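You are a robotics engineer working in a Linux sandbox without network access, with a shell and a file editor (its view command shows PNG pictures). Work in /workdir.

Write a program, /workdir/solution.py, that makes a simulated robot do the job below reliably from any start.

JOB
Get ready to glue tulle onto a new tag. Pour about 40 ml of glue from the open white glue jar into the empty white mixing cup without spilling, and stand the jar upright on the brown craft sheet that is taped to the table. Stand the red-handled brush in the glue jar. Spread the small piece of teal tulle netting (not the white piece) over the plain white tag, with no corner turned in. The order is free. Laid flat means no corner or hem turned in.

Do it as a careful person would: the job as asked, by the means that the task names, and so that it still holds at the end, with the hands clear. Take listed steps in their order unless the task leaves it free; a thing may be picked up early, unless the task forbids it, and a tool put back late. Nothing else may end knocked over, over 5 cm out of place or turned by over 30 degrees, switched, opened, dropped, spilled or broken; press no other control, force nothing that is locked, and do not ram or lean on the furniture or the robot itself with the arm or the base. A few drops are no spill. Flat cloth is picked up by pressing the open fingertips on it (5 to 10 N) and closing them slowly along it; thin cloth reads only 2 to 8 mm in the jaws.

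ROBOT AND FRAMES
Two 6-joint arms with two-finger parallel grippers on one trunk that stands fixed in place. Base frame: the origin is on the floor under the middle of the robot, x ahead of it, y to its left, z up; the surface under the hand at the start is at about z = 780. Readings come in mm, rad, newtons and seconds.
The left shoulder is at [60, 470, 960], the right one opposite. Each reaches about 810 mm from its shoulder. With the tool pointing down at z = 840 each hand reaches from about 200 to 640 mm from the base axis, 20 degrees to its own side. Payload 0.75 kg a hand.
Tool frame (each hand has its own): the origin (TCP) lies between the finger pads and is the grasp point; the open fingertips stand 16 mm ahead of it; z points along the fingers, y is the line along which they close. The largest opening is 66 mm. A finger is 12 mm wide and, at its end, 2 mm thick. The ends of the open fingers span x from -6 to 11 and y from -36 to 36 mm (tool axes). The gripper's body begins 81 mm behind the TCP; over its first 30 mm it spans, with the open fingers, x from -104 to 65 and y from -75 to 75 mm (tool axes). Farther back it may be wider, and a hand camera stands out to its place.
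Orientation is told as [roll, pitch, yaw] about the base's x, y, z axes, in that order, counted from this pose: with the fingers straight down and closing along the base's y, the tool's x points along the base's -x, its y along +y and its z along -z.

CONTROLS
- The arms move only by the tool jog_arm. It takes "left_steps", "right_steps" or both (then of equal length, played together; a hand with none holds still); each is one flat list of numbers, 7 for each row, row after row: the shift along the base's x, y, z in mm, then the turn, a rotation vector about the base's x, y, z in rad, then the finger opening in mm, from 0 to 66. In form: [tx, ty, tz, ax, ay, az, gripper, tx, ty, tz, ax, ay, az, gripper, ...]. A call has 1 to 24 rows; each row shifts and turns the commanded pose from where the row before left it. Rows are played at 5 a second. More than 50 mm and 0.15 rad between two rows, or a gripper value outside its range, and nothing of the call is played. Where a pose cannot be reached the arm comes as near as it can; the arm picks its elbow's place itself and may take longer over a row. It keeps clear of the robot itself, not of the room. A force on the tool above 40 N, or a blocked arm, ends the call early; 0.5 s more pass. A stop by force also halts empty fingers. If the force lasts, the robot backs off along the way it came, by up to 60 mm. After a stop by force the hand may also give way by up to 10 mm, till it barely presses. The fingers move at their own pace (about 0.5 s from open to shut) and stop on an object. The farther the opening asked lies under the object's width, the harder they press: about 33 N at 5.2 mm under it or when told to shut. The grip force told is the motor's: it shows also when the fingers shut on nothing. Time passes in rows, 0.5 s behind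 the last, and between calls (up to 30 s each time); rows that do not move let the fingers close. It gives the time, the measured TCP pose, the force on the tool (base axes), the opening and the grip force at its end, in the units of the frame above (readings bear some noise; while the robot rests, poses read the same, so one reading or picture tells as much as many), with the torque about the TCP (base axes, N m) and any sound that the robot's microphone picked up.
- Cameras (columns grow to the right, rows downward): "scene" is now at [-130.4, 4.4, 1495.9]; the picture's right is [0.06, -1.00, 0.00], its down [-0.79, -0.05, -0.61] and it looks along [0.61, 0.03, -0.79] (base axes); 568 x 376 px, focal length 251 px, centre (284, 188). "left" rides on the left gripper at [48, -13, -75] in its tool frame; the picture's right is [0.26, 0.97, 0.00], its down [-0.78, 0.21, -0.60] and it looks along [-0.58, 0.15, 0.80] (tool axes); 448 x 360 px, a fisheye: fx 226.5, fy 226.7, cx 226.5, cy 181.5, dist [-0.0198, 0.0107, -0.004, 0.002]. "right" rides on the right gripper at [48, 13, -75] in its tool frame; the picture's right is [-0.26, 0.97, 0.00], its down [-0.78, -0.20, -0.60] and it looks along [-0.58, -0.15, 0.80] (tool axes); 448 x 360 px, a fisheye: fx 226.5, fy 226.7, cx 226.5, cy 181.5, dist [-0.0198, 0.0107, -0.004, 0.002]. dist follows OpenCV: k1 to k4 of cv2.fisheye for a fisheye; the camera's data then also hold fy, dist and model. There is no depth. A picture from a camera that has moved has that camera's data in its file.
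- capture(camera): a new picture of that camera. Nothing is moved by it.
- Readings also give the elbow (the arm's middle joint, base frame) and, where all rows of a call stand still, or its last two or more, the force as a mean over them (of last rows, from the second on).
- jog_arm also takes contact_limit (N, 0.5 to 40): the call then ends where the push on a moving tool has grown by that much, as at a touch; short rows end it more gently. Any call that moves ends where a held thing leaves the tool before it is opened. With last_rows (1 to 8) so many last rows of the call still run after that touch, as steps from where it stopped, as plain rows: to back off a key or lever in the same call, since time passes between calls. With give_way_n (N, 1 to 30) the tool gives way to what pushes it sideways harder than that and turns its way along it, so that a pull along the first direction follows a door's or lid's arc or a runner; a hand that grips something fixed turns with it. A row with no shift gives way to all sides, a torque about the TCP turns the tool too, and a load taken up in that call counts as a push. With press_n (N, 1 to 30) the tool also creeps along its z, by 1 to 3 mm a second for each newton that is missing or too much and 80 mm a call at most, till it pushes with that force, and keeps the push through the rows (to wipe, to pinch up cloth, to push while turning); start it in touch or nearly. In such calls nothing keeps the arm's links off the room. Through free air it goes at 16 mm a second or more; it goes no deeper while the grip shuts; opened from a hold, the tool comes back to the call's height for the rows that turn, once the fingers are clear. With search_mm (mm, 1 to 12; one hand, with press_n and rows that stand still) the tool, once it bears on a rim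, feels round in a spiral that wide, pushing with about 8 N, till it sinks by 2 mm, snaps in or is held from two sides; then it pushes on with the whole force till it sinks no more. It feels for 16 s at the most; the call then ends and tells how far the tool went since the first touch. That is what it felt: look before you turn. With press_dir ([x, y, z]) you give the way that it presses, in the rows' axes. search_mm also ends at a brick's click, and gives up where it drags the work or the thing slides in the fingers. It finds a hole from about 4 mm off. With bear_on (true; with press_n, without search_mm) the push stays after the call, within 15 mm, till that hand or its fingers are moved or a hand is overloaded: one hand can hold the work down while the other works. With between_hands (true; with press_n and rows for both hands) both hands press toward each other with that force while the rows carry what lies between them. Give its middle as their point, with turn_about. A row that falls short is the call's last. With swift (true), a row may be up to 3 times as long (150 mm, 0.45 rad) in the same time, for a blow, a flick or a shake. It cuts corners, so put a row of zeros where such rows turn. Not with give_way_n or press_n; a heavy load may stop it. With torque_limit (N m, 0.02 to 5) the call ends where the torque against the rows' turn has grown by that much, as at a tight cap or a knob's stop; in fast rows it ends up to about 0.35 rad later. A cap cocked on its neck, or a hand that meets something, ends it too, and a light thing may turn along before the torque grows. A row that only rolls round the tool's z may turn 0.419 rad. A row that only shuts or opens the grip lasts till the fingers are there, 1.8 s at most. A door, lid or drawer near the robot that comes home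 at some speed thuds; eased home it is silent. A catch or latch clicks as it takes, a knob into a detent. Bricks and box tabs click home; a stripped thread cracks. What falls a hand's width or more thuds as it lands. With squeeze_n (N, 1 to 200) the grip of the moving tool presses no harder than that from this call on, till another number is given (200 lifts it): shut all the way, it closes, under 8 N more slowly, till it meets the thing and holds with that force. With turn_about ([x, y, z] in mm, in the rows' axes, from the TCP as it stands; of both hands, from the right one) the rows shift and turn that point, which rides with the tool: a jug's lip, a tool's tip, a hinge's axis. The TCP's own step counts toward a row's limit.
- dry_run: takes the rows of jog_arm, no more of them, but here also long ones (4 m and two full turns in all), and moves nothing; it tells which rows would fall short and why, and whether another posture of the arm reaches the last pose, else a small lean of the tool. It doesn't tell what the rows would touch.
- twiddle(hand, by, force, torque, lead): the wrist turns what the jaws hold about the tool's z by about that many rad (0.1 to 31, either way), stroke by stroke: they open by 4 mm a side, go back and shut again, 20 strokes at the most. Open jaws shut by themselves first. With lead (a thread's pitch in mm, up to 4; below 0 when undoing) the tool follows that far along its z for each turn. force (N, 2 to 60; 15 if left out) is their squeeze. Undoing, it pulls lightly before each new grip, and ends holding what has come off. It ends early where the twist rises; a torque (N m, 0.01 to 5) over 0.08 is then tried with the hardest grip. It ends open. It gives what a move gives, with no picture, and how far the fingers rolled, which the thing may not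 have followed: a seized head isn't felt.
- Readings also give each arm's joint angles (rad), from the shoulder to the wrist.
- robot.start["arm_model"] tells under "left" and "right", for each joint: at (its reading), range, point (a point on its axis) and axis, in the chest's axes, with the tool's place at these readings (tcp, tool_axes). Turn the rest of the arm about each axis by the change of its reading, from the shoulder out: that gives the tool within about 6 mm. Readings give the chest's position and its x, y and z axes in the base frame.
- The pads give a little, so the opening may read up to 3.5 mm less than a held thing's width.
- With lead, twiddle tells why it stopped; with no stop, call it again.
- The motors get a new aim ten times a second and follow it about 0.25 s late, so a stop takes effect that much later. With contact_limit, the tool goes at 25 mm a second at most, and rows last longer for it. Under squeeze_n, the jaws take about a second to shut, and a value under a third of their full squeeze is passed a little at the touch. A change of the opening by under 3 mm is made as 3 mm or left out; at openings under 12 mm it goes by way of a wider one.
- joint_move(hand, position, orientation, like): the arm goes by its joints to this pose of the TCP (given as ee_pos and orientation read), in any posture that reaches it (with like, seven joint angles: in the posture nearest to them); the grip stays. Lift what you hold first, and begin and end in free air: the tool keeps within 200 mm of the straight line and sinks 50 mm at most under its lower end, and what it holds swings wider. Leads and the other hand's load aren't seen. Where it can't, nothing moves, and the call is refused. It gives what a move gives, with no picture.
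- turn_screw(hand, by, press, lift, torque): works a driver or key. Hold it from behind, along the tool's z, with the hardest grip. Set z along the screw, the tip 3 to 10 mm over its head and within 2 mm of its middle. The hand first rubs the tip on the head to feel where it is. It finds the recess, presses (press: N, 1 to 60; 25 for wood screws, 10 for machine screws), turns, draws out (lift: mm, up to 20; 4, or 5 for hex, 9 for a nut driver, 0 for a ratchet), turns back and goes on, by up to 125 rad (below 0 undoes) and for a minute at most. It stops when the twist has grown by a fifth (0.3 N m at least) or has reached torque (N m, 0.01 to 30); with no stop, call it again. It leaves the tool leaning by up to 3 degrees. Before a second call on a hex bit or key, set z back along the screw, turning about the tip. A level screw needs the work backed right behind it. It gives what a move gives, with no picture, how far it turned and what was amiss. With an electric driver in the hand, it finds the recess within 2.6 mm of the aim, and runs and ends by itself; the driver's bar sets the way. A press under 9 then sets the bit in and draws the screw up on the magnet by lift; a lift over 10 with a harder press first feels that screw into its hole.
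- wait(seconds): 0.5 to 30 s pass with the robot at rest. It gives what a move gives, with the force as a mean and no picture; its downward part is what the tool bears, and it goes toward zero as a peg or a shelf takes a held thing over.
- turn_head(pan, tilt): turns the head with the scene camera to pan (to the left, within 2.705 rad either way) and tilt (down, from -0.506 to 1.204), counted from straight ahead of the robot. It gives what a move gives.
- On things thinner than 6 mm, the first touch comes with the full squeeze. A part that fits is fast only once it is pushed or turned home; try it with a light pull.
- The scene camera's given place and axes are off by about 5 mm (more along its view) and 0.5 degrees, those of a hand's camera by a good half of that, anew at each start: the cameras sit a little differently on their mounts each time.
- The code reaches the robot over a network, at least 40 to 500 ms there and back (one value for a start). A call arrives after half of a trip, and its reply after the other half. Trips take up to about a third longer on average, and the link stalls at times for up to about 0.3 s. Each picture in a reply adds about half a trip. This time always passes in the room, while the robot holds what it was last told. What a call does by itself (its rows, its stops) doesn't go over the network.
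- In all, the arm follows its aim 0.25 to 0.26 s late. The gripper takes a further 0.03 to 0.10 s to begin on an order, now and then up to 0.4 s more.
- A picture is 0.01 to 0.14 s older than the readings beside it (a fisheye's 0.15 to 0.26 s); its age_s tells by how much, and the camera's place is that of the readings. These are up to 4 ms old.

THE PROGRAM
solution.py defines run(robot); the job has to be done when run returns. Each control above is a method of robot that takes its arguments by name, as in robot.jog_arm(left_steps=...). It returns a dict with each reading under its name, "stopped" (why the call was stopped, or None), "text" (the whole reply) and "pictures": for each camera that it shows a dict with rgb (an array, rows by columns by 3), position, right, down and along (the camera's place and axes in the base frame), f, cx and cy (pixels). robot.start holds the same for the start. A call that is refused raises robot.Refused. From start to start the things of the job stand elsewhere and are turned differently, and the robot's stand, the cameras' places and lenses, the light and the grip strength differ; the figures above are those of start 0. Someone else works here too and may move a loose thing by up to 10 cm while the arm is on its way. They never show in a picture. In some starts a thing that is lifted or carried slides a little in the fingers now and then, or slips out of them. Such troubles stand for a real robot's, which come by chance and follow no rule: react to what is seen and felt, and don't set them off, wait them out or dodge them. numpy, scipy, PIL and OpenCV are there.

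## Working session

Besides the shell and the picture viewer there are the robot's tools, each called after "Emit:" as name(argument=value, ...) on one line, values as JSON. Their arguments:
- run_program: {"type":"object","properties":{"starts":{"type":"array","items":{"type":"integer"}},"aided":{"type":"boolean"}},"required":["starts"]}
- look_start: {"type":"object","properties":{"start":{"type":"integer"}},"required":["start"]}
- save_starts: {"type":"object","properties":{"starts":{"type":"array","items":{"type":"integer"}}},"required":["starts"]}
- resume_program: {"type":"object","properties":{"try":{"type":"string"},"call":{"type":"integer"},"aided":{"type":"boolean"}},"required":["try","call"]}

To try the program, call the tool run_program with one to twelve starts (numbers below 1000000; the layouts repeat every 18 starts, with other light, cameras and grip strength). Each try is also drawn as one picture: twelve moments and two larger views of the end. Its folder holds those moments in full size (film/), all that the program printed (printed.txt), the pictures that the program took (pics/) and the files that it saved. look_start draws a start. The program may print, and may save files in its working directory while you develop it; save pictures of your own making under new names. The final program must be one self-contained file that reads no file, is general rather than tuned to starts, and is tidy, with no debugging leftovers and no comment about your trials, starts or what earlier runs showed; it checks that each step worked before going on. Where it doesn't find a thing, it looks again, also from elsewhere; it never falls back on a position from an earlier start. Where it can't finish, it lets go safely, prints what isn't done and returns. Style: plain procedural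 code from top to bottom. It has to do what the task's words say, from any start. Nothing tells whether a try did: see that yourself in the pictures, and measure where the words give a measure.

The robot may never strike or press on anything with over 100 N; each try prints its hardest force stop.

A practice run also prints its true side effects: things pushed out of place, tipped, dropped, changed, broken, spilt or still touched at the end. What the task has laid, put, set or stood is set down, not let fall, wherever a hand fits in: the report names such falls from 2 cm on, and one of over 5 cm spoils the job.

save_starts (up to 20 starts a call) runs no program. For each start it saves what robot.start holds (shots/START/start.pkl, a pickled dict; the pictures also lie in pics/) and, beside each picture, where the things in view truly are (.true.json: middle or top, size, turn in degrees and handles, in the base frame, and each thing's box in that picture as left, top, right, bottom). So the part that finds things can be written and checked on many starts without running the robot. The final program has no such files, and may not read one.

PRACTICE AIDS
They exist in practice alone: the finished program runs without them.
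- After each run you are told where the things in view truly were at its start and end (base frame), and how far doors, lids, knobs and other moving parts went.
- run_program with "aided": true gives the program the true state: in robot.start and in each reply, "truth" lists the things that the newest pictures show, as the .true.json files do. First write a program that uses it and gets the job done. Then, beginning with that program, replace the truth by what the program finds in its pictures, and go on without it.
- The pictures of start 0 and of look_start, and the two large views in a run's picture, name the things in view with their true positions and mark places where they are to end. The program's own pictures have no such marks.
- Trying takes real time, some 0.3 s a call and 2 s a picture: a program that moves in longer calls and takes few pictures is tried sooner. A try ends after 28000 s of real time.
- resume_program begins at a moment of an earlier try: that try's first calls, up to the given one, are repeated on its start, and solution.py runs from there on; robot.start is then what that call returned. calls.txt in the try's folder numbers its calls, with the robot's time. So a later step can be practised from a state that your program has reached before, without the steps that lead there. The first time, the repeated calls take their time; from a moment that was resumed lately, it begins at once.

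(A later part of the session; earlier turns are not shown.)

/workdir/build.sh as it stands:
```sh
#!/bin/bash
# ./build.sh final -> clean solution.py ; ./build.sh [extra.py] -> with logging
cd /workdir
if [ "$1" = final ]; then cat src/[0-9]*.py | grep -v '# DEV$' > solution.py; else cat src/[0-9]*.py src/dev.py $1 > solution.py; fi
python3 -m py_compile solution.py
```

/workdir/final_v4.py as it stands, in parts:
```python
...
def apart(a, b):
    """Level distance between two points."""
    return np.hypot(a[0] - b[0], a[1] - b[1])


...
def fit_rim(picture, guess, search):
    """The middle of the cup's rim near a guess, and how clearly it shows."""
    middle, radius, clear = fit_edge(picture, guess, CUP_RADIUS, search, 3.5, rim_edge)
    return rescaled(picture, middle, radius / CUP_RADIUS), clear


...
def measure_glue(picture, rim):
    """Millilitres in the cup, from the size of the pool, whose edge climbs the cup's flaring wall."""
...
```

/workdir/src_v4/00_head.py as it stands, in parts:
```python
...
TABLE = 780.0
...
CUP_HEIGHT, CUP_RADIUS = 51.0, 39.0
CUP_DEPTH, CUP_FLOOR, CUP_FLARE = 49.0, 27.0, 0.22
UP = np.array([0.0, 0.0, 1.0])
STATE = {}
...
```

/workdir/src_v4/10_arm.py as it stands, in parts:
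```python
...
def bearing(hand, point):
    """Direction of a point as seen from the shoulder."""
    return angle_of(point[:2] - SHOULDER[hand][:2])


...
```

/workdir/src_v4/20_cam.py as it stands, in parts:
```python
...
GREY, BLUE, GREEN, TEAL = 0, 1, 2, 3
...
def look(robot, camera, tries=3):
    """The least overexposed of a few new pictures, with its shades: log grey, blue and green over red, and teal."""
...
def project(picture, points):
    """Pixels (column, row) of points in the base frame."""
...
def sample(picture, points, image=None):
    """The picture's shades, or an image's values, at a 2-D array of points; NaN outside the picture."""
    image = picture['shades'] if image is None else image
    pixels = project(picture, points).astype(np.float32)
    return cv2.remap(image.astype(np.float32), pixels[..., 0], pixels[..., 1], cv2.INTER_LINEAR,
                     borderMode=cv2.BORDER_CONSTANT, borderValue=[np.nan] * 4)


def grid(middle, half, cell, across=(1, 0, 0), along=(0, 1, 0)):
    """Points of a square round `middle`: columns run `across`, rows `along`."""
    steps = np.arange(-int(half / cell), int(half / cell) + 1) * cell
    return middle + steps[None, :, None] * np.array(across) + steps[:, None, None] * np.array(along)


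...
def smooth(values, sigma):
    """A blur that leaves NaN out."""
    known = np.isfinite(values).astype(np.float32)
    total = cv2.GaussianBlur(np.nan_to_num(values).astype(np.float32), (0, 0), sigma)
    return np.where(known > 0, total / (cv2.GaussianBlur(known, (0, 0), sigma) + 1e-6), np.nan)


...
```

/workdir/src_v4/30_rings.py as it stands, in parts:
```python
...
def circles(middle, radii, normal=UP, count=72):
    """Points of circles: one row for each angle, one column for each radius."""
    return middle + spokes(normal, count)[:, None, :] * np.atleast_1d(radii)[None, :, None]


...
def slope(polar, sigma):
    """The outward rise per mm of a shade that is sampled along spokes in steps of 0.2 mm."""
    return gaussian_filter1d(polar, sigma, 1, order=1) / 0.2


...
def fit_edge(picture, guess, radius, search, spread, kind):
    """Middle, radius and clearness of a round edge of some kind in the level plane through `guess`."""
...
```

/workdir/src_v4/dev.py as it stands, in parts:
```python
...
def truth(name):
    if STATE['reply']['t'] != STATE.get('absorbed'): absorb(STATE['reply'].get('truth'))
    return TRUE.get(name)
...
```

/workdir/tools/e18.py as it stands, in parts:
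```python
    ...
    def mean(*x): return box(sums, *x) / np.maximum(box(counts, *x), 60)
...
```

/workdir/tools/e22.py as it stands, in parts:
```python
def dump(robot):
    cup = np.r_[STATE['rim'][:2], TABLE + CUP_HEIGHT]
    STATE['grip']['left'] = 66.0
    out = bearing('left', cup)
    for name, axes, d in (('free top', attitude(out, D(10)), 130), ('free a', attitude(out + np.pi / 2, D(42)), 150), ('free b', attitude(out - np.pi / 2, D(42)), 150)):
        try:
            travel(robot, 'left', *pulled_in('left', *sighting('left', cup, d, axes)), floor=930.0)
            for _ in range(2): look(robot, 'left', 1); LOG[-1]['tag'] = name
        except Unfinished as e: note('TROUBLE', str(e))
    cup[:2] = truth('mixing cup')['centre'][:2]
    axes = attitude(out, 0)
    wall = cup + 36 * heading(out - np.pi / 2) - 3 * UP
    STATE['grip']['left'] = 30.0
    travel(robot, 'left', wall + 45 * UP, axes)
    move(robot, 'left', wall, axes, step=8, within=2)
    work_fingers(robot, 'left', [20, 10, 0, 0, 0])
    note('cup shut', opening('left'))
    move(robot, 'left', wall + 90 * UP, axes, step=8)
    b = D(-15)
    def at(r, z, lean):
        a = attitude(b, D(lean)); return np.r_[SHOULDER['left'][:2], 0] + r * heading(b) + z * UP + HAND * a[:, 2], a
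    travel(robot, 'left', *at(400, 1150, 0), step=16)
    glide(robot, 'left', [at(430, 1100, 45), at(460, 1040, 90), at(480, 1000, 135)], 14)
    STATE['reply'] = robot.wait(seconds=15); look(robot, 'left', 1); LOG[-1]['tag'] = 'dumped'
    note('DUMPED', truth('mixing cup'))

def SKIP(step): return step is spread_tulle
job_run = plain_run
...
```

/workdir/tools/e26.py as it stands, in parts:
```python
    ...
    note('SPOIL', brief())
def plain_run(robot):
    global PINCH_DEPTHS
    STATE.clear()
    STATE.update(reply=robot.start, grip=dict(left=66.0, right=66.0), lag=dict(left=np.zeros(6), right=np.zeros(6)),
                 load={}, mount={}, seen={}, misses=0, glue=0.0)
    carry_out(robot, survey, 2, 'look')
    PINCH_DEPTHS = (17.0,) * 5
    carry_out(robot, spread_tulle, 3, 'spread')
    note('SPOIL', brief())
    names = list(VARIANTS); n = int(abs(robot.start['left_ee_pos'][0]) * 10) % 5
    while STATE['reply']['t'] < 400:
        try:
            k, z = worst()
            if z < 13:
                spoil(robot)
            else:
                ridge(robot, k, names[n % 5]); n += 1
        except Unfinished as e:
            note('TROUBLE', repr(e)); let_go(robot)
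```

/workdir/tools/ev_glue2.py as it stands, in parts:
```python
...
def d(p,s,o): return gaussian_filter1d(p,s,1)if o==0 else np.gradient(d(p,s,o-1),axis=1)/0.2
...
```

View /workdir/view/a.png

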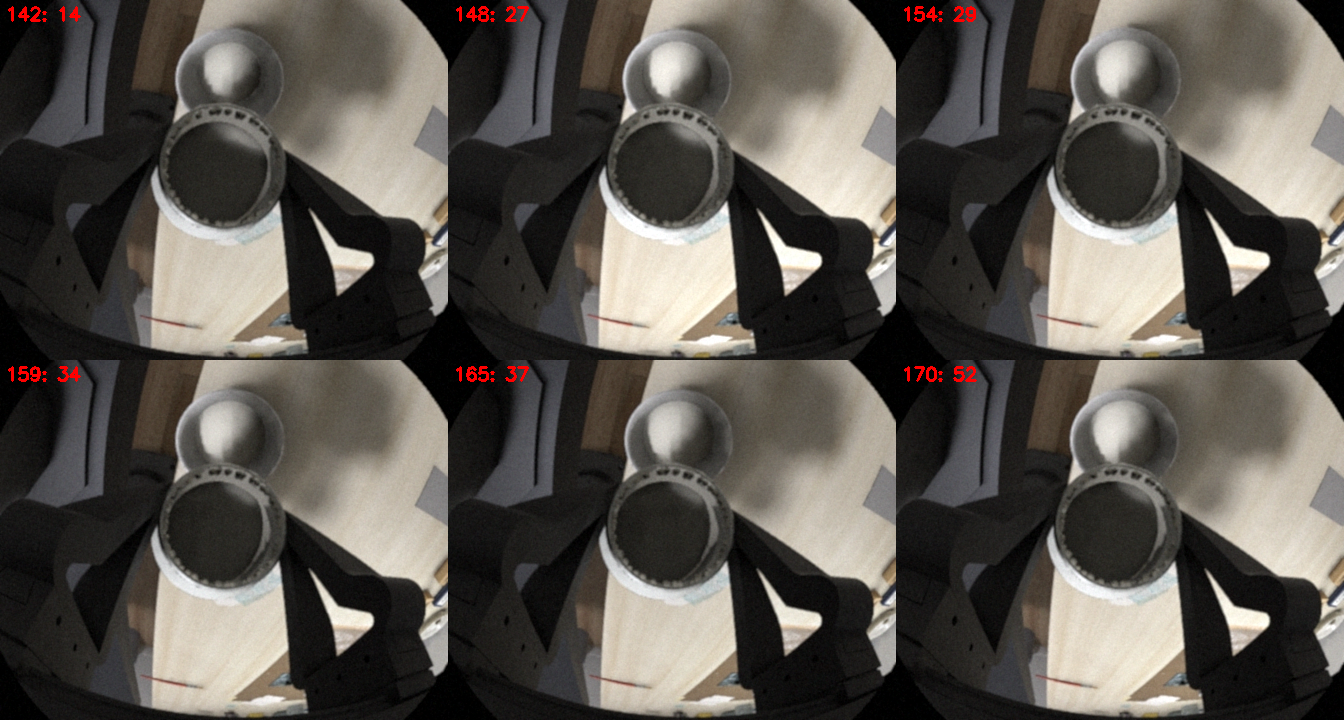

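```bash
cd /workdir && python3 - <<'E'
s = open('tools/e22.py').read()
s = s[:s.index('def SKIP')]
a = s.index("    cup = np.r_[STATE['rim']"); b = s.index("    cup[:2] = truth")
s = s[:a] + """    look(robot, 'scene', 1)
    cup = np.r_[truth('mixing cup')['centre'][:2], TABLE + CUP_HEIGHT]
    out = bearing('left', cup)
""" + s[b:]
s += """def plain_run(robot):
    STATE.update(reply=robot.start, grip=dict(left=66.0, right=66.0), lag=dict(left=np.zeros(6), right=np.zeros(6)), load={}, mount={}, seen={}, misses=0, glue=0.0)
    STATE['reply'] = robot.wait(seconds=0.5)
    dump(robot)
"""
open('tools/e26.py', 'w').write(s)
E
./build.sh tools/e26.py; for s in 3017 3008 3010; do tail -1 runs/043_start$s/calls.txt; done; tail -1 runs/037_start2030/calls.txt
```

```text
195 348.1 s jog_arm
282 496.7 s jog_arm
180 333.3 s jog_arm
219 390.5 s jog_arm
```

Emit:
resume_program(try="043_start3017", call=195, aided=true)

```text
start 3017: the program ran to its end; ended at 394 s after 12 calls; force stops 0; side effects: cup tipped; spilled 48 ml or g; cup was pushed out of place; cup is still touched; something was spilt; picture: runs/044_start3017/film.png
truly, at the start (base frame, mm): glue jar middle [423.0, 470.0, 822.0], turned 128.0 degrees; mixing cup middle [271.0, 485.0, 805.0], turned -111.0 degrees; craft sheet top [690.0, -30.0, 780.0], turned -90.0 degrees; glue brush middle [288.0, -155.0, 785.0], turned -90.0 degrees; tulle piece middle [440.0, -151.0, 783.0], its own corners [[400.0, -120.0, 780.0], [411.0, -192.0, 781.0], [480.0, -184.0, 781.0], [468.0, -109.0, 782.0]], 99% lying open; white chipboard tag top [352.0, 313.0, 781.0], turned 139.0 degrees; white chipboard tag middle [352.0, 313.0, 781.0], turned 139.0 degrees; brown chipboard tag middle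 [600.0, 330.0, 781.0], turned -87.0 degrees; grey chipboard tag middle [600.0, 530.0, 781.0], turned -88.0 degrees
truly, at the end (base frame, mm): glue jar middle [577.0, 71.0, 823.0], turned 72.0 degrees; mixing cup middle [697.0, 321.0, 1152.0], turned -101.0 degrees; craft sheet top [690.0, -30.0, 780.0], turned -90.0 degrees; glue brush middle [580.0, 52.0, 866.0], turned -2.0 degrees; tulle piece middle [352.0, 309.0, 784.0], its own corners [[337.0, 357.0, 782.0], [304.0, 294.0, 782.0], [364.0, 259.0, 783.0], [399.0, 328.0, 784.0]], 100% lying open; white chipboard tag top [352.0, 313.0, 781.0], turned 139.0 degrees; dream stamp middle [750.0, 335.0, 793.0], turned -84.0 degrees; brown chipboard tag middle [600.0, 330.0, 781.0], turned -87.0 degrees; tulle piece middle [638.0, 191.0, 783.0], its own corners [[575.0, 236.0, 781.0], [578.0, 138.0, 781.0], [700.0, 138.0, 781.0], [697.0, 245.0, 782.0]], 92% lying open; thanks stamp middle [740.0, 425.0, 793.0], turned -93.0 degrees; navy ink pad lid middle [845.0, 370.0, 794.0], turned -90.0 degrees; heat tool middle [597.0, -579.0, 805.0], turned -65.0 degrees; wide brush middle [967.0, 136.0, 865.0], turned -12.0 degrees; grey chipboard tag middle [600.0, 530.0, 781.0], turned -88.0 degrees
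truly, parts that move: embosser lever turns from -28 (shut) to 0 (open) degrees: -28 at the start, -28 to -28 on the way, -28 at the end
```

Emit:
resume_program(try="037_start2030", call=219, aided=true)

```text
start 2030: the program ran to its end; ended at 437 s after 12 calls; force stops 0; side effects: cup tipped; spilled 48 ml or g; cup was pushed out of place; cup is still touched; something was spilt; picture: runs/045_start2030/film.png
truly, at the start (base frame, mm): glue jar middle [463.0, 307.0, 822.0], turned -150.0 degrees; mixing cup middle [425.0, 441.0, 805.0], turned 167.0 degrees; craft sheet top [690.0, 70.0, 780.0], turned -90.0 degrees; glue brush middle [288.0, -55.0, 785.0], turned -90.0 degrees; tulle piece middle [440.0, -51.0, 783.0], its own corners [[400.0, -20.0, 780.0], [411.0, -92.0, 781.0], [480.0, -84.0, 781.0], [468.0, -9.0, 782.0]], 99% lying open; white chipboard tag top [330.0, 206.0, 781.0], turned 110.0 degrees; heat tool switch middle [602.0, -490.0, 834.0], slid to 0.0 (shut 0.0, open 10.0); heat tool middle [597.0, -479.0, 805.0], turned -65.0 degrees; white chipboard tag middle [330.0, 206.0, 781.0], turned 110.0 degrees; sponge middle [715.0, -480.0, 796.0]; brown chipboard tag middle [600.0, 430.0, 781.0], turned -87.0 degrees; paper towel middle [639.0, -199.0, 782.0], its own corners [[611.0, -116.0, 782.0], [561.0, -238.0, 781.0], [668.0, -282.0, 780.0], [718.0, -160.0, 781.0]], 100% lying open
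truly, at the end (base frame, mm): glue jar middle [602.0, 167.0, 823.0], turned -175.0 degrees; mixing cup middle [703.0, 310.0, 1157.0], turned -12.0 degrees; craft sheet top [690.0, 70.0, 780.0], turned -90.0 degrees; glue brush middle [610.0, 150.0, 865.0], turned 18.0 degrees; tulle piece middle [329.0, 201.0, 784.0], its own corners [[283.0, 224.0, 783.0], [308.0, 155.0, 781.0], [374.0, 176.0, 782.0], [347.0, 249.0, 784.0]], 100% lying open; white chipboard tag top [330.0, 206.0, 781.0], turned 110.0 degrees; tulle piece middle [638.0, 290.0, 783.0], its own corners [[575.0, 336.0, 781.0], [576.0, 239.0, 781.0], [699.0, 235.0, 781.0], [697.0, 345.0, 780.0]], 95% lying open; dream stamp middle [750.0, 435.0, 793.0], turned -84.0 degrees; brown chipboard tag middle [600.0, 430.0, 781.0], turned -87.0 degrees; wide brush middle [967.0, 236.0, 865.0], turned -12.0 degrees; heat tool middle [597.0, -479.0, 805.0], turned -65.0 degrees; fine brush middle [972.0, 199.0, 865.0], turned -131.0 degrees; decorated tag middle [685.0, 49.0, 792.0], turned -87.0 degrees; navy ink pad lid middle [845.0, 470.0, 794.0], turned -90.0 degrees; brush pot middle [965.0, 220.0, 830.0], turned -90.0 degrees
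truly, parts that move: heat tool switch slides from 0 (shut) to 10 (open) mm: 0 at the start, 0 to 0 on the way, 0 at the end
```

Emit:
resume_program(try="043_start3010", call=180, aided=true)

```text
start 3010: the program ran to its end; ended at 380 s after 12 calls; force stops 0; side effects: cup tipped; spilled 43 ml or g; cup was pushed out of place; cup is still touched; something was spilt; picture: runs/046_start3010/film.png
truly, at the start (base frame, mm): glue jar middle [504.0, 298.0, 822.0], turned 94.0 degrees; mixing cup middle [361.0, 402.0, 805.0], turned -118.0 degrees; craft sheet top [740.0, 70.0, 780.0], turned -90.0 degrees; glue brush middle [338.0, -55.0, 785.0], turned -90.0 degrees; tulle piece middle [490.0, -51.0, 783.0], its own corners [[450.0, -20.0, 780.0], [461.0, -92.0, 781.0], [530.0, -84.0, 781.0], [518.0, -9.0, 782.0]], 99% lying open; white chipboard tag top [472.0, 180.0, 781.0], turned 93.0 degrees; heat tool middle [647.0, -479.0, 805.0], turned -65.0 degrees; sponge middle [765.0, -480.0, 796.0]; white chipboard tag middle [472.0, 180.0, 781.0], turned 93.0 degrees
truly, at the end (base frame, mm): glue jar middle [655.0, 170.0, 823.0], turned 59.0 degrees; mixing cup middle [700.0, 320.0, 1151.0], turned -106.0 degrees; craft sheet top [740.0, 70.0, 780.0], turned -90.0 degrees; glue brush middle [665.0, 154.0, 865.0], turned 29.0 degrees; tulle piece middle [472.0, 172.0, 784.0], its own corners [[431.0, 202.0, 783.0], [443.0, 132.0, 781.0], [512.0, 140.0, 783.0], [499.0, 215.0, 787.0]], 98% lying open; white chipboard tag top [472.0, 180.0, 781.0], turned 93.0 degrees; tulle piece middle [688.0, 288.0, 782.0], its own corners [[624.0, 336.0, 780.0], [628.0, 235.0, 781.0], [750.0, 235.0, 781.0], [747.0, 345.0, 780.0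]], 96% lying open; brown chipboard tag middle [650.0, 430.0, 781.0], turned -87.0 degrees; dream stamp middle [800.0, 435.0, 793.0], turned -84.0 degrees; flat brush middle [994.0, 223.0, 865.0], turned 104.0 degrees; white chipboard tag middle [472.0, 180.0, 781.0], turned 93.0 degrees; decorated tag middle [735.0, 49.0, 792.0], turned -87.0 degrees; wide brush middle [1017.0, 236.0, 865.0], turned -12.0 degrees; heat tool middle [647.0, -479.0, 805.0], turned -65.0 degrees; navy ink pad lid middle [895.0, 470.0, 794.0], turned -90.0 degrees
```

```bash
cd /workdir; grep -l DUMPED runs/*/dev.txt | cut -d/ -f2 | tr '\n' ' '; ls tools | tr '\n' ' '
```

```text
024_start1 024_start10 024_start11 024_start15 024_start2 024_start3 024_start4 024_start5 024_start6 024_start7 026_start54 026_start57 026_start58 026_start61 026_start62 026_start63 026_start64 026_start65 026_start66 026_start67 026_start68 026_start69 030_start126 030_start127 030_start128 030_start129 030_start130 030_start131 030_start132 030_start135 030_start136 030_start138 030_start139 030_start142 032_start144 032_start145 032_start146 032_start147 032_start148 032_start152 042_start2019 042_start2022 042_start2025 042_start2026 042_start2029 042_start2030 044_start3017 045_start2030 046_start3010 ba.py base.py cupcourse.py dump.py e1.py e10.py e11.py e12.py e13.py e14.py e15.py e16.py e17.py e18.py e19.py e2.py e20.py e21.py e22.py e23.py e24.py e25.py e26.py e3.py e4.py e5.py e6.py e7.py e8.py e9.py ed.py empty.py ev_brushin.py ev_glue.py ev_glue2.py ev_glue3.py ev_round.py ev_round2.py ev_spread.py ev_tulle.py ev_watch.py fitmodel.py geo.py glue_data.py grips.py hemmid.py kin.py lasttulle.py layouts.pkl lib.py mont.py moved.py moved0.py pinches.py pinchstat.py plan_check.py plot.py pools.py pour_check.py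 pourpics.py pourseq.py sheet.py show.py showlog.py tul.py undefined.py 
```

```bash
cd /workdir && cat > tools/pourset.py <<'E'
# collects the measuring pictures of all runs: {run: [[pic, ...] per portion]}
import sys, json, glob, pickle, numpy as np, cv2
from PIL import Image
exec(open('/workdir/final_v4.py').read())
STATE.update(mount={}, seen={})
class R:
    def __init__(s, p): s.p = p
    def capture(s, camera): return dict(pictures={camera: s.p})
CUPS = [(362,340),(308,271),(491,174),(300,343),(361,402),(351,367),(359,297),(314,261),(320,322),(348,353),(309,356),(271,485),(357,429),(284,288),(425,441),(287,153),(352,231),(330,199)]
def collect(d):
    g = np.r_[CUPS[int(d.split('start')[1]) % 18], TABLE + CUP_HEIGHT]; groups = []; last = -9
    for f in sorted(glob.glob(d + '/pics/*_left.png')):
        p = json.load(open(f[:-4] + '.json'))
        if not (p['position'][2] < 1010 and apart(p['position'], g) < 52 and p['along'][2] < -0.7): continue
        p['rgb'] = np.array(Image.open(f).convert('RGB')); pic = look(R(p), 'left', 1); n = int(f[-12:-9])
        rim, clear = fit_rim(pic, g, 22)
        if clear < 0.3: continue
        if not groups or np.linalg.norm(np.array(p['position']) - groups[-1][-1]['position']) > 0.6 or n - last > 2: groups.append([])
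        last = n; p.update(n=n, rim=rim); groups[-1].append(p)
    return d.split('/')[-1], groups
if __name__ == '__main__':
    from multiprocessing import Pool
    dirs = sorted(sum([glob.glob(f'/workdir/runs/{r}_start*') for r in sys.argv[1:]], []))
    for name, groups in Pool(4).imap(collect, dirs):
        pickle.dump(groups, open(f'/workdir/pours/{name}.pkl', 'wb')); print(name, ''.join(str(len(g)) for g in groups), end='; ', flush=True)
E
mkdir -p pours; nproc; time python3 tools/pourset.py 036 037 042 043
```

```text
2
036_start2016 133433; 036_start2017 13333333; 036_start2018 133444; 036_start2019 1333333; 036_start2020 25645; 036_start2021 166666; 036_start2022 2635146; 036_start2023 133333; 036_start2024 133333; 036_start2025 16665556; 036_start2026 1133333; 036_start2027 133333; 037_start2028 24346; 037_start2029 266656; 037_start2030 235445; 037_start2031 13433; 037_start2032 1334333; 037_start2033 1333333; 037_start407711 1333333; 037_start518826 23345; 037_start629934 133333; 037_start731045 133333; 037_start842159 13454; 037_start953263 1433334; 042_start2019 133333333; 042_start2022 24555645; 042_start2025 25666546; 042_start2026 133333; 042_start2029 265666; 042_start2030 13355; 043_start3006 1344535521; 043_start3007 133333; 043_start3008 1333333333333334333333333; 043_start3009 13333333; 043_start3010 13333333; 043_start3011 134334; 043_start3012 1133333; 043_start3013 133333; 043_start3014 1333335; 043_start3015 133334; 043_start3016 1333333; 043_start3017 133333333; 
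real	0m12.892s
user	0m23.647s
sys	0m0.916s
```

```bash
cd /workdir && python3 tools/pourset.py 024 026 030 032 >/dev/null; cat tools/glue_data.py | head -30; cat > tools/polarview.py <<'E'
import sys, pickle
sys.path.insert(0, '/workdir/tools')
from pourset import *
rows = []
for arg in sys.argv[1:]:
    name, k = arg.split(':'); G = pickle.load(open(f'/workdir/pours/{name}.pkl', 'rb'))[int(k)]
    pics = [look(R(p), 'left', 1) for p in G]; pic = dict(pics[0]); pic['shades'] = np.mean([p['shades'] for p in pics], 0)
    rim = np.median([p['rim'] for p in G], 0)
    top = sample(pic, grid(rim, 46, 0.25))
    def norm(a, lo=2, hi=98):
        a = np.nan_to_num(a); l, h = np.percentile(a, [lo, hi]); return np.clip((a - l) / (h - l), 0, 1) * 255
    hp = top[..., GREY] - smooth(top[..., GREY], 10)
    rows.append(np.hstack([norm(top[..., GREY]), norm(hp, 4, 96), norm(smooth(top[..., BLUE], 1.5))]))
cv2.imwrite('/workdir/view/a.png', np.vstack(rows).astype(np.uint8))
E
python3 tools/polarview.py 043_start3017:-2 043_start3017:-1 037_start2030:-2
```

```text
exec(open('/workdir/tools/lib.py').read())
import re
TRUE={'024':{1:57,2:39,3:39,4:50,5:49,6:49,7:37,11:68,15:40},'026':{54:40,57:41,58:41,61:40,62:39,63:33,64:45,65:47,66:39,67:44,68:41,69:37}}
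if os.path.exists('tools/true_ml.json'): TRUE.update({r:{int(k):v for k,v in d.items()} for r,d in json.load(open('tools/true_ml.json')).items()})
out=[]
for run in sorted(glob.glob('runs/02[4-9]_start*')+glob.glob('runs/0[3-9]?_start*')):
    r,s=run[5:8],int(run.split('start')[1]); 
    if not os.path.exists(run+'/log.pkl'): continue
    L=logs(run); groups=[]
    if r=='024':
        if s not in TRUE[r]: continue
        ks=[k for k,e in enumerate(L) if e['tag'].startswith('top')]
        groups=[([k for k in ks if L[k]['tag']=='top0'],45,0),(ks[-2:],99,TRUE[r][s])]
    else:
        por=[(int(m[1]),float(m[2])) for m in re.finditer(r's#(\d+) PORTION (\S+) (\S+)',open(run+'/dev.txt').read())]
        for i,(k,t) in enumerate(por):
            groups.append(([j for j in range(k-2,k+1)],t,TRUE.get(r,{}).get(s) if i==len(por)-1 else (0 if t<=51 else None)))
    for ks,t,ml in groups:
        pics=[]
        for k in ks:
            pic=again(L[k]); rim,clear=fit_rim(pic,L[k]['state']['rim'],8); pics.append((pic,rim))
        out.append(dict(run=r,start=s,tilt=t,ml=ml,pics=pics))
pickle.dump(out,open('/tmp/glue.pkl','wb')); print(len(out))
```

View /workdir/view/a.png

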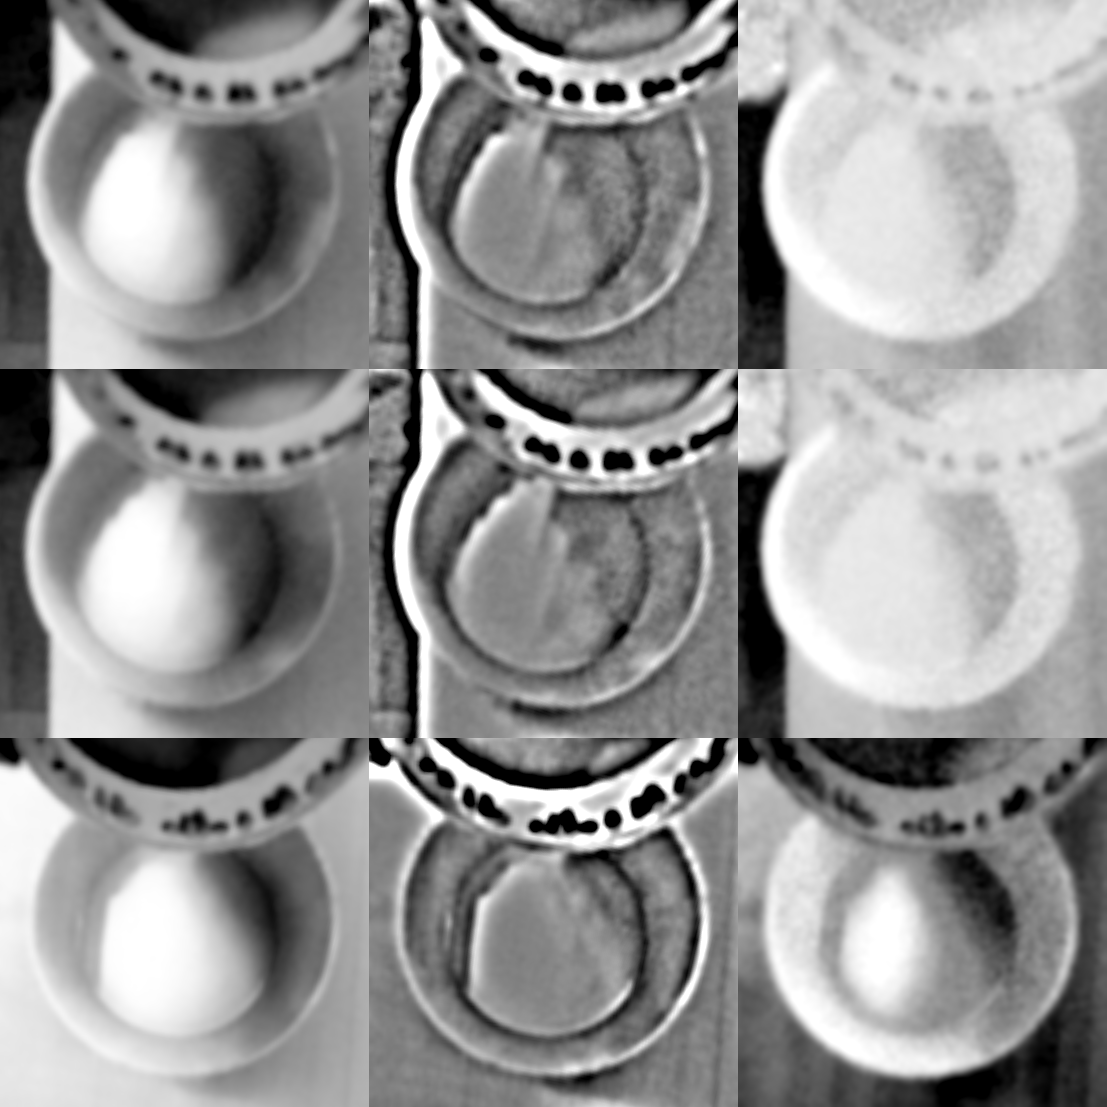

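```bash
cd /workdir
cat tools/true_ml.json; echo; cat > tools/pl.py <<'E'
import sys, pickle, json, glob, re, os
sys.path.insert(0, '/workdir/tools')
from pourset import *
TRUE = {'026': {54:40,57:41,58:41,61:40,62:39,63:33,64:45,65:47,66:39,67:44,68:41,69:37},
        '030': dict(zip([126,127,128,129,130,131,132,135,136,138,139,142], [41,41,38,36,40,37,42,36,43,44,42,34])),
        '042': {2030:39,2029:36,2025:37,2019:40,2022:39,2026:41}, '043': {3017:48, 3010:43}, '037': {2030:48}}
if os.path.exists('/workdir/tools/more_ml.json'):
    for r, d in json.load(open('/workdir/tools/more_ml.json')).items(): TRUE.setdefault(r, {}).update({int(k): v for k, v in d.items()})
def load(runs=('026', '030', '036', '037', '042', '043')):
    out = []
    for f in sorted(sum([glob.glob(f'/workdir/pours/{r}_*.pkl') for r in runs], [])):
        name = os.path.basename(f)[:-4]; G = pickle.load(open(f, 'rb'))
        G = [[dict(look(R(p), 'left', 1)) for p in g] for g in G]
        out.append((name, G, TRUE.get(name[:3], {}).get(int(name.split('start')[1]))))
    return out
def averaged(pics):
    pic = dict(pics[0]); pic['shades'] = np.mean([p['shades'] for p in pics], 0); return pic
E
cat > tools/ev_pool0.py <<'E'
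from pl import *
e1, e2 = [], []
for name, G, ml in load(('026', '030', '042', '043', '037')):
    if ml is None: continue
    a = [np.median([measure_glue(p, p['rim']) for p in g]) for g in G[1:]]
    b = []; z = []
    for g in G[1:]:
        pic = averaged(g); rim, _ = fit_rim(pic, g[0]['rim'], 8); b.append(measure_glue(pic, rim)); z.append(rim[2] - 830)
    print(name, ml, 'med', np.round(a[-4:]).astype(int), 'avg', np.round(b[-4:]).astype(int), 'z', np.round(z).astype(int), len(G[-1]))
    e1.append(a[-1] - ml); e2.append(b[-1] - ml)
print(np.mean(e1), np.std(e1), np.mean(e2), np.std(e2))
E
cd tools && python3 ev_pool0.py
```

```text
026_start54 40 med [ 0  6 20 39] avg [10  6 20 38] z [1 3 3 3] 3
026_start57 41 med [ 7 22 36 42] avg [ 7 23 36 42] z [-3 -3 -2 -3 -3] 3
026_start58 41 med [17 32 33 38] avg [17 32 33 38] z [-1 -1  2  3  3  3] 5
026_start61 40 med [18 36 43 42] avg [17 36 43 42] z [2 2 1 1 1 1] 3
026_start62 39 med [ 4 15 33 40] avg [ 4 15 34 40] z [7 7 7 6 7] 5
026_start63 33 med [ 2  7 24 36] avg [ 2  7 24 36] z [8 8 8 8] 5
026_start64 45 med [ 0 15 29 41] avg [ 0 19 29 42] z [5 6 6 6 6] 3
026_start65 47 med [ 0 11 39 43] avg [ 0 12 39 44] z [2 2 2 2 1] 3
026_start66 39 med [ 0  0 19 37] avg [ 0  0 19 37] z [5 5 5 5] 3
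026_start67 44 med [ 2 15 38 44] avg [ 2 15 36 44] z [ 9  9 10 10 10 10] 3
026_start68 41 med [11 25 33 44] avg [11 25 32 44] z [6 7 7 6 6 7] 5
026_start69 37 med [ 1  6 22 38] avg [ 1  6 22 38] z [1 1 1 1] 5
030_start126 41 med [ 3  6 28 39] avg [ 3  6 28 40] z [1 4 5 4] 3
030_start127 41 med [ 7 23 37 44] avg [ 7 23 37 44] z [3 2 2 3 3 2] 4
030_start128 38 med [13  5 22 39] avg [13  6 22 39] z [6 7 7 6] 3
030_start129 36 med [ 6  8 25 38] avg [ 6  8 25 38] z [2 2 2 2 2] 6
030_start130 40 med [ 0  2 25 37] avg [ 0  3 24 31] z [6 5 5 5] 6
030_start131 37 med [ 1  9 29 41] avg [ 1  9 29 41] z [ 0 -4 -6 -4 -5] 3
030_start132 42 med [ 1 16 34 39] avg [ 1 16 34 41] z [3 4 3 4 4] 3
030_start135 36 med [ 1 10 29 37] avg [ 0 10 28 37] z [4 4 4 4 5] 3
030_start136 43 med [11 18 36 43] avg [10 18 35 44] z [3 2 4 3 3 4] 3
030_start138 44 med [ 0 13 34 44] avg [ 0 13 34 43] z [-4  0  1  1  0] 6
030_start139 42 med [ 5 19 36 44] avg [ 7 16 36 43] z [6 6 6 6 6] 3
030_start142 34 med [ 2  7 24 37] avg [ 2  7 24 37] z [ 0 -1  0  0] 5
037_start2030 48 med [ 0 16 33 50] avg [ 0 15 31 50] z [2 2 3 2 2] 5
042_start2019 40 med [25 33 37 41] avg [25 33 37 41] z [5 6 6 6 5 6 6 5] 3
042_start2022 39 med [23 38 36 38] avg [23 38 37 38] z [4 5 4 4 4 5 4] 5
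042_start2025 37 med [24 32 37 39] avg [24 32 37 39] z [4 4 4 4 4 3 4] 6
042_start2026 41 med [ 8 12 26 38] avg [ 8 12 26 38] z [4 4 4 4 4] 3
042_start2029 36 med [ 2 16 32 39] avg [ 4 17 33 39] z [8 7 6 6 6] 6
042_start2030 39 med [ 0  0 16 41] avg [ 0  0 15 41] z [2 2 3 2] 5
043_start3010 43 med [28 36 30 44] avg [25 36 30 44] z [9 8 9 9 6 9 9] 3
043_start3017 48 med [33 34 44 49] avg [37 39 44 46] z [ 0  1  1  0  0  1 -1  0] 3
0.4479237609212776 2.21109932491214 0.2506133703235332 2.5325176978398cat: tools/true_ml.json: No such file or directory
```

```bash
cd /workdir/tools && cat > ratioview.py <<'E'
from pl import *
rows = []
def norm(a, lo=2, hi=98):
    a = np.nan_to_num(a); m = a[40:-40, 40:-40]; l, h = np.percentile(m, [lo, hi]); return np.clip((a - l) / (h - l), 0, 1) * 255
for arg in sys.argv[1:]:
    name, k = arg.split(':'); G = pickle.load(open(f'/workdir/pours/{name}.pkl', 'rb'))
    tops = []
    for g in (G[1], G[int(k)]):
        pic = averaged([look(R(p), 'left', 1) for p in g]); rim, _ = fit_rim(pic, g[0]['rim'], 8)
        tops.append(sample(pic, grid(rim, 41, 0.33)))
    d = tops[1] - tops[0]; top = tops[1]
    rr = np.linalg.norm(grid(np.zeros(3), 41, 0.33), axis=2)
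    hp = lambda a, s: a - smooth(a, s)
    inside = (rr < 21) & (top[..., GREY] > np.nanmedian(top[..., GREY][rr < 21]) - 1)
    k = np.polyfit(top[..., GREY][inside], top[..., BLUE][inside], 1)[0]
    rows.append(np.hstack([norm(tops[0][..., GREY]), norm(top[..., GREY]), norm(d[..., GREY]), norm(smooth(d[..., BLUE], 1.5)), norm(smooth(top[..., BLUE] - k * top[..., GREY], 1.5))]))
cv2.imwrite('/workdir/view/a.png', np.vstack(rows).astype(np.uint8))
E
python3 ratioview.py 043_start3017:-3 043_start3010:-2 030_start130:-1 026_start65:-1 030_start131:-1
```

```text
(no output)
```

View /workdir/view/a.png

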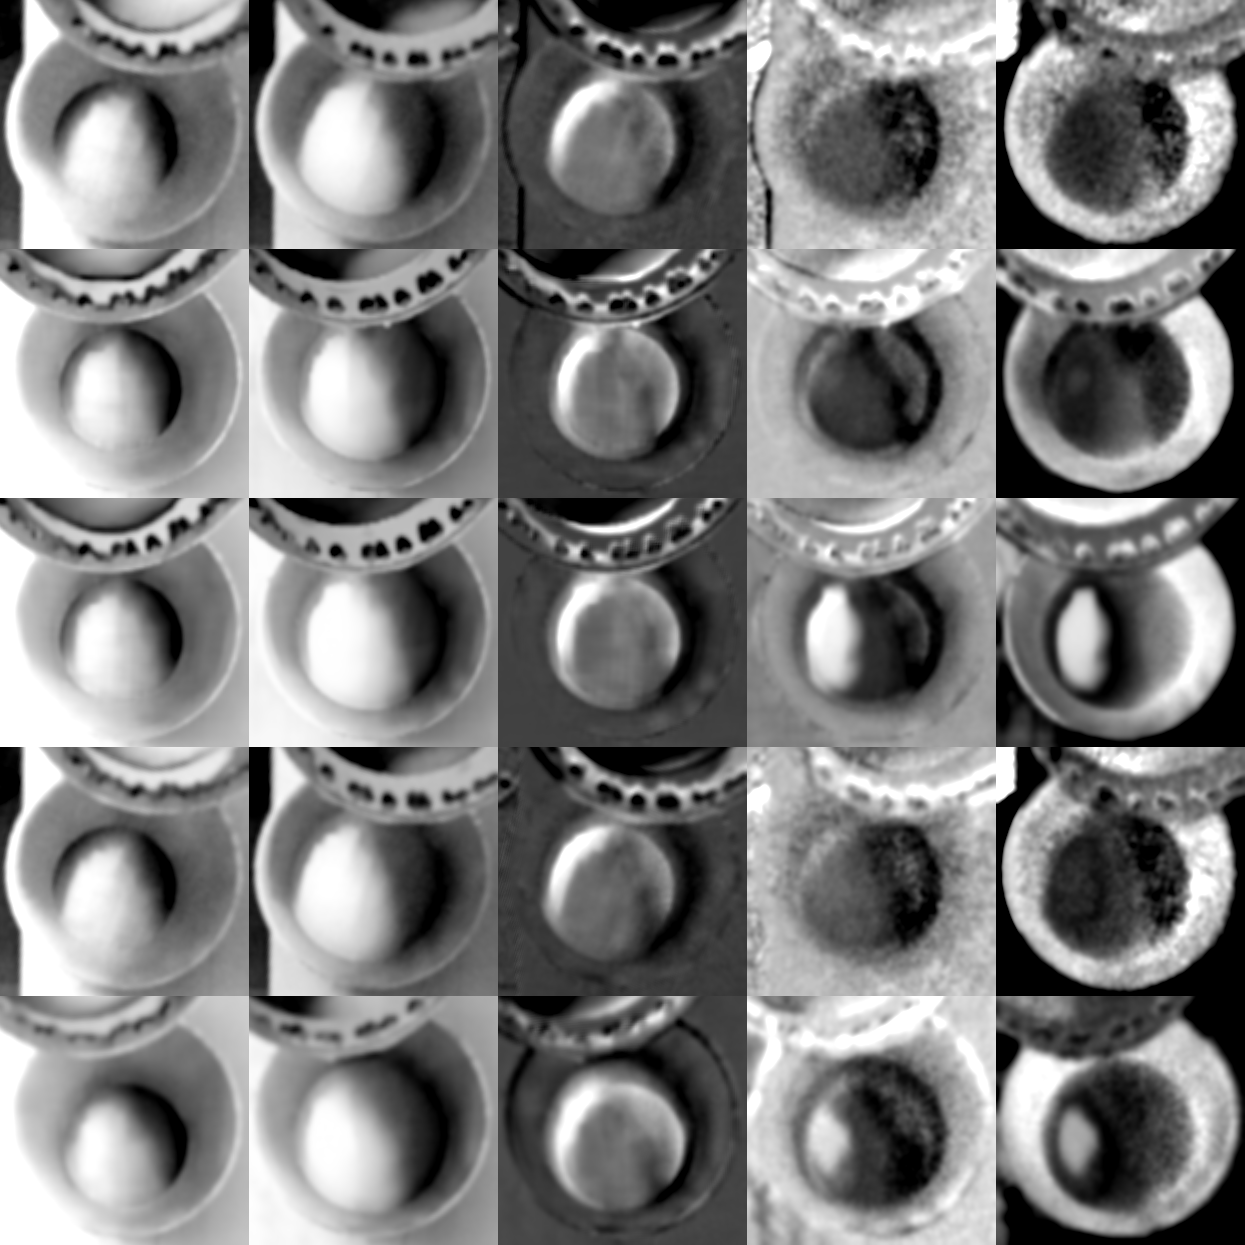

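```bash
cd /workdir/tools && cat > pool_prep.py <<'E'
from pl import *
S = []
for name, G, ml in load(tuple(sys.argv[1:])):
    seq = []
    for g in G[1:]:
        if len(g) < 2: continue
        pic = averaged(g); rim, clear = fit_rim(pic, g[0]['rim'], 8)
        tiles = []
        for p in g:
            tiles.append(sample(p, grid(rim - 34 * UP, 52, 0.4), np.dstack([p['shades'], p['rgb'].max(2)])[..., [0, 1, 2, 4]]))
        slim = lambda p: {k: (v.astype(np.float16) if k == 'shades' else v) for k, v in p.items()}
        seq.append(dict(pics=[{k: v for k, v in p.items() if k != 'shades'} for p in g], rim=rim))
    S.append((name, seq, ml))
pickle.dump(S, open('/tmp/pool.pkl', 'wb')); print(len(S))
E
python3 pool_prep.py 026 030 036 037 042 043; cat > ev_pool1.py <<'E'
from pl import *
S = pickle.load(open('/tmp/pool.pkl', 'rb'))
def prep(q):
    pics = [look(R(p), 'left', 1) for p in q['pics']]
    for p in pics: p['shades'][..., 3] = cv2.GaussianBlur((p['rgb'].max(2) > 246).astype(np.float32), (0, 0), 1.0)
    return pics
def vol(pic, rim, radius):
    levels = np.arange(0, CUP_DEPTH, 0.25)
    radii, height = CUP_FLOOR + CUP_FLARE * levels, (pic['position'] - rim)[2]
    volumes = np.pi * levels * (CUP_FLOOR ** 2 + CUP_FLOOR * radii + radii ** 2) / 3000
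    return np.interp(radius / (height + 34), radii / (height + CUP_DEPTH - levels), volumes)
def shade_slope(pic, rim):
    v = sample(pic, circles(rim - 34 * UP, np.arange(4, 24, 1.0), UP, 90)).reshape(-1, 4); v = v[v[:, 3] < 0.05]
    if len(v) < 200: return 0.0
    g = v[:, GREY] - v[:, GREY].mean()
    return float(g @ v[:, BLUE] / (g @ g + 0.002 * len(g)))
def cue(k, wb, ws, wd, kk=1.0, mask=True):
    def f(polar):
        grey = polar[..., GREY]
        step = np.nan_to_num(np.maximum(abs(slope(grey, 2)) - abs(slope(grey, 6)), 0))
        dark = np.roll(np.gradient(slope(grey, 3.5), 0.2, axis=1), -2, 1)
        blue = slope(polar[..., BLUE] - kk * k * grey, 3) * (1 - np.clip(3 * polar[..., 3], 0, 1) if mask else 1)
        return wb * blue + ws * step + wd * dark
    return f
def measure(pic, rim, *a, **kw):
    return vol(pic, rim, fit_edge(pic, rim - 34 * UP, 29.5, 2.0, 5.0, cue(shade_slope(pic, rim), *a, **kw))[1])
if __name__ == '__main__':
    L = [(n, averaged(prep(seq[-1])), seq[-1]['rim'], ml) for n, seq, ml in S if ml]
    print([round(shade_slope(p, r), 2) for n, p, r, ml in L])
    for a in [(1, 1, .2, 0, False), (1, 1, .2, 1, True), (2, 1, .2, 1, True), (1, 0, 0, 1, True), (2, 0, 0, 1, True), (1, 0, .2, 1, True), (2, 0, .2, 1, True), (2, .5, .2, 1, True), (2, 0, .5, 1, True), (0, 0, .3, 1, True), (1, .5, .5, 1, True), (0, 1, 0, 1, True)]:
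        e = np.array([measure(p, r, *a) - ml for n, p, r, ml in L]); print(a, f'{e.mean():.1f} sd {e.std():.2f} min {e.min() - e.mean():.1f} max {e.max() - e.mean():.1f}', flush=True)
E
python3 ev_pool1.py
```

```text
Still running in the background as job /tmp/bash_jobs.1000/16810531017c (pid 17391).
```

```bash
cat /tmp/bash_jobs.1000/16810531017c/stdout /tmp/bash_jobs.1000/16810531017c/stderr; free -m; ps aux --sort=-%mem | head -4 | cut -c1-150; ls -la /tmp/pool.pkl
```

```text
bash: line 360: 17394 Killed                     python3 pool_prep.py 026 030 036 037 042 043
Traceback (most recent call last):
  File "/workdir/tools/ev_pool1.py", line 2, in <module>
    S = pickle.load(open('/tmp/pool.pkl', 'rb'))
                    ~~~~^^^^^^^^^^^^^^^^^^^^^^^
FileNotFoundError: [Errno 2] No such file or directory: '/tmp/pool.pkl'
               total        used        free      shared  buff/cache   available
Mem:            3984         327        3573          13         310        3657
Swap:              0           0           0
USER       PID %CPU %MEM    VSZ   RSS TTY      STAT START   TIME COMMAND
root         1  0.4  0.3  67328 14360 ?        S<Ll 06:14   3:24 /process_api --firecracker-init --addr 0.0.0.0:2024 --max-ws-buffer-size 32768 --bloc
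agent    17421  0.0  0.1   7112  4208 ?        R    19:09   0:00 ps aux --sort=-%memls: cannot access '/tmp/pool.pkl': No such file or directory
```

```bash
cd /workdir/tools && python3 - <<'E'
s = open('pl.py').read()
s = s.replace("    out = []\n", "").replace("        out.append((name, G, TRUE.get(name[:3], {}).get(int(name.split('start')[1]))))\n    return out\n", "        yield name, G, TRUE.get(name[:3], {}).get(int(name.split('start')[1]))\n")
open('pl.py', 'w').write(s)
E
cat > pool_prep.py <<'E'
from pl import *
S = []
for name, G, ml in load(tuple(sys.argv[1:])):
    seq = []
    for g in G[1:]:
        if len(g) < 2: continue
        pic = averaged(g); rim, clear = fit_rim(pic, g[0]['rim'], 8)
        u, v = project(pic, rim).astype(int); x0, y0 = max(0, u - 90), max(0, v - 90)
        pics = []
        for p in g:
            q = {k: w for k, w in p.items() if k != 'shades'}; q['rgb'] = p['rgb'][y0:v + 90, x0:u + 90].copy(); q['cx'] -= x0; q['cy'] -= y0; pics.append(q)
        seq.append(dict(pics=pics, rim=rim))
    S.append((name, seq, ml))
pickle.dump(S, open('/tmp/pool.pkl', 'wb')); print(len(S))
E
time timeout 300 python3 pool_prep.py 026 030 036 037 042 043; time timeout 250 python3 ev_pool1.py
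```

```text
66
[0.09, 0.0, 0.09, 0.0, 0.0, 0.0, 0.1, 0.09, 0.08, 0.0, 0.1, 0.0, 0.11, 0.0, 0.0, 0.0, 0.1, 0.07, 0.09, 0.0, 0.09, 0.09, 0.0, 0.0, 0.08, 0.0, 0.08, 0.0, 0.09, 0.0, 0.07, 0.09, 0.07]
(1, 1, 0.2, 0, False) 0.3 sd 2.53 min -8.9 max 4.2
(1, 1, 0.2, 1, True) -0.6 sd 3.18 min -9.1 max 4.5
(2, 1, 0.2, 1, True) -0.3 sd 2.94 min -8.4 max 4.1
(1, 0, 0, 1, True) 2.7 sd 8.50 min -17.6 max 14.7
(2, 0, 0, 1, True) 2.6 sd 8.54 min -17.3 max 14.4
(1, 0, 0.2, 1, True) 1.0 sd 5.49 min -8.6 max 8.7
(2, 0, 0.2, 1, True) 1.8 sd 6.29 min -10.0 max 11.8
(2, 0.5, 0.2, 1, True) -0.5 sd 3.65 min -7.9 max 5.2
(2, 0, 0.5, 1, True) -0.3 sd 6.53 min -12.8 max 9.3
(0, 0, 0.3, 1, True) -2.1 sd 6.87 min -12.7 max 9.2
(1, 0.5, 0.5, 1, True) -1.3 sd 5.02 min -11.6 max 6.1
(0, 1, 0, 1, True) -0.9 sd 4.25 min -22.0 max 4.6
real	0m13.991s
user	0m13.559s
sys	0m0.544s

real	0m4.762s
user	0m4.880s
sys	0m0.084s
```

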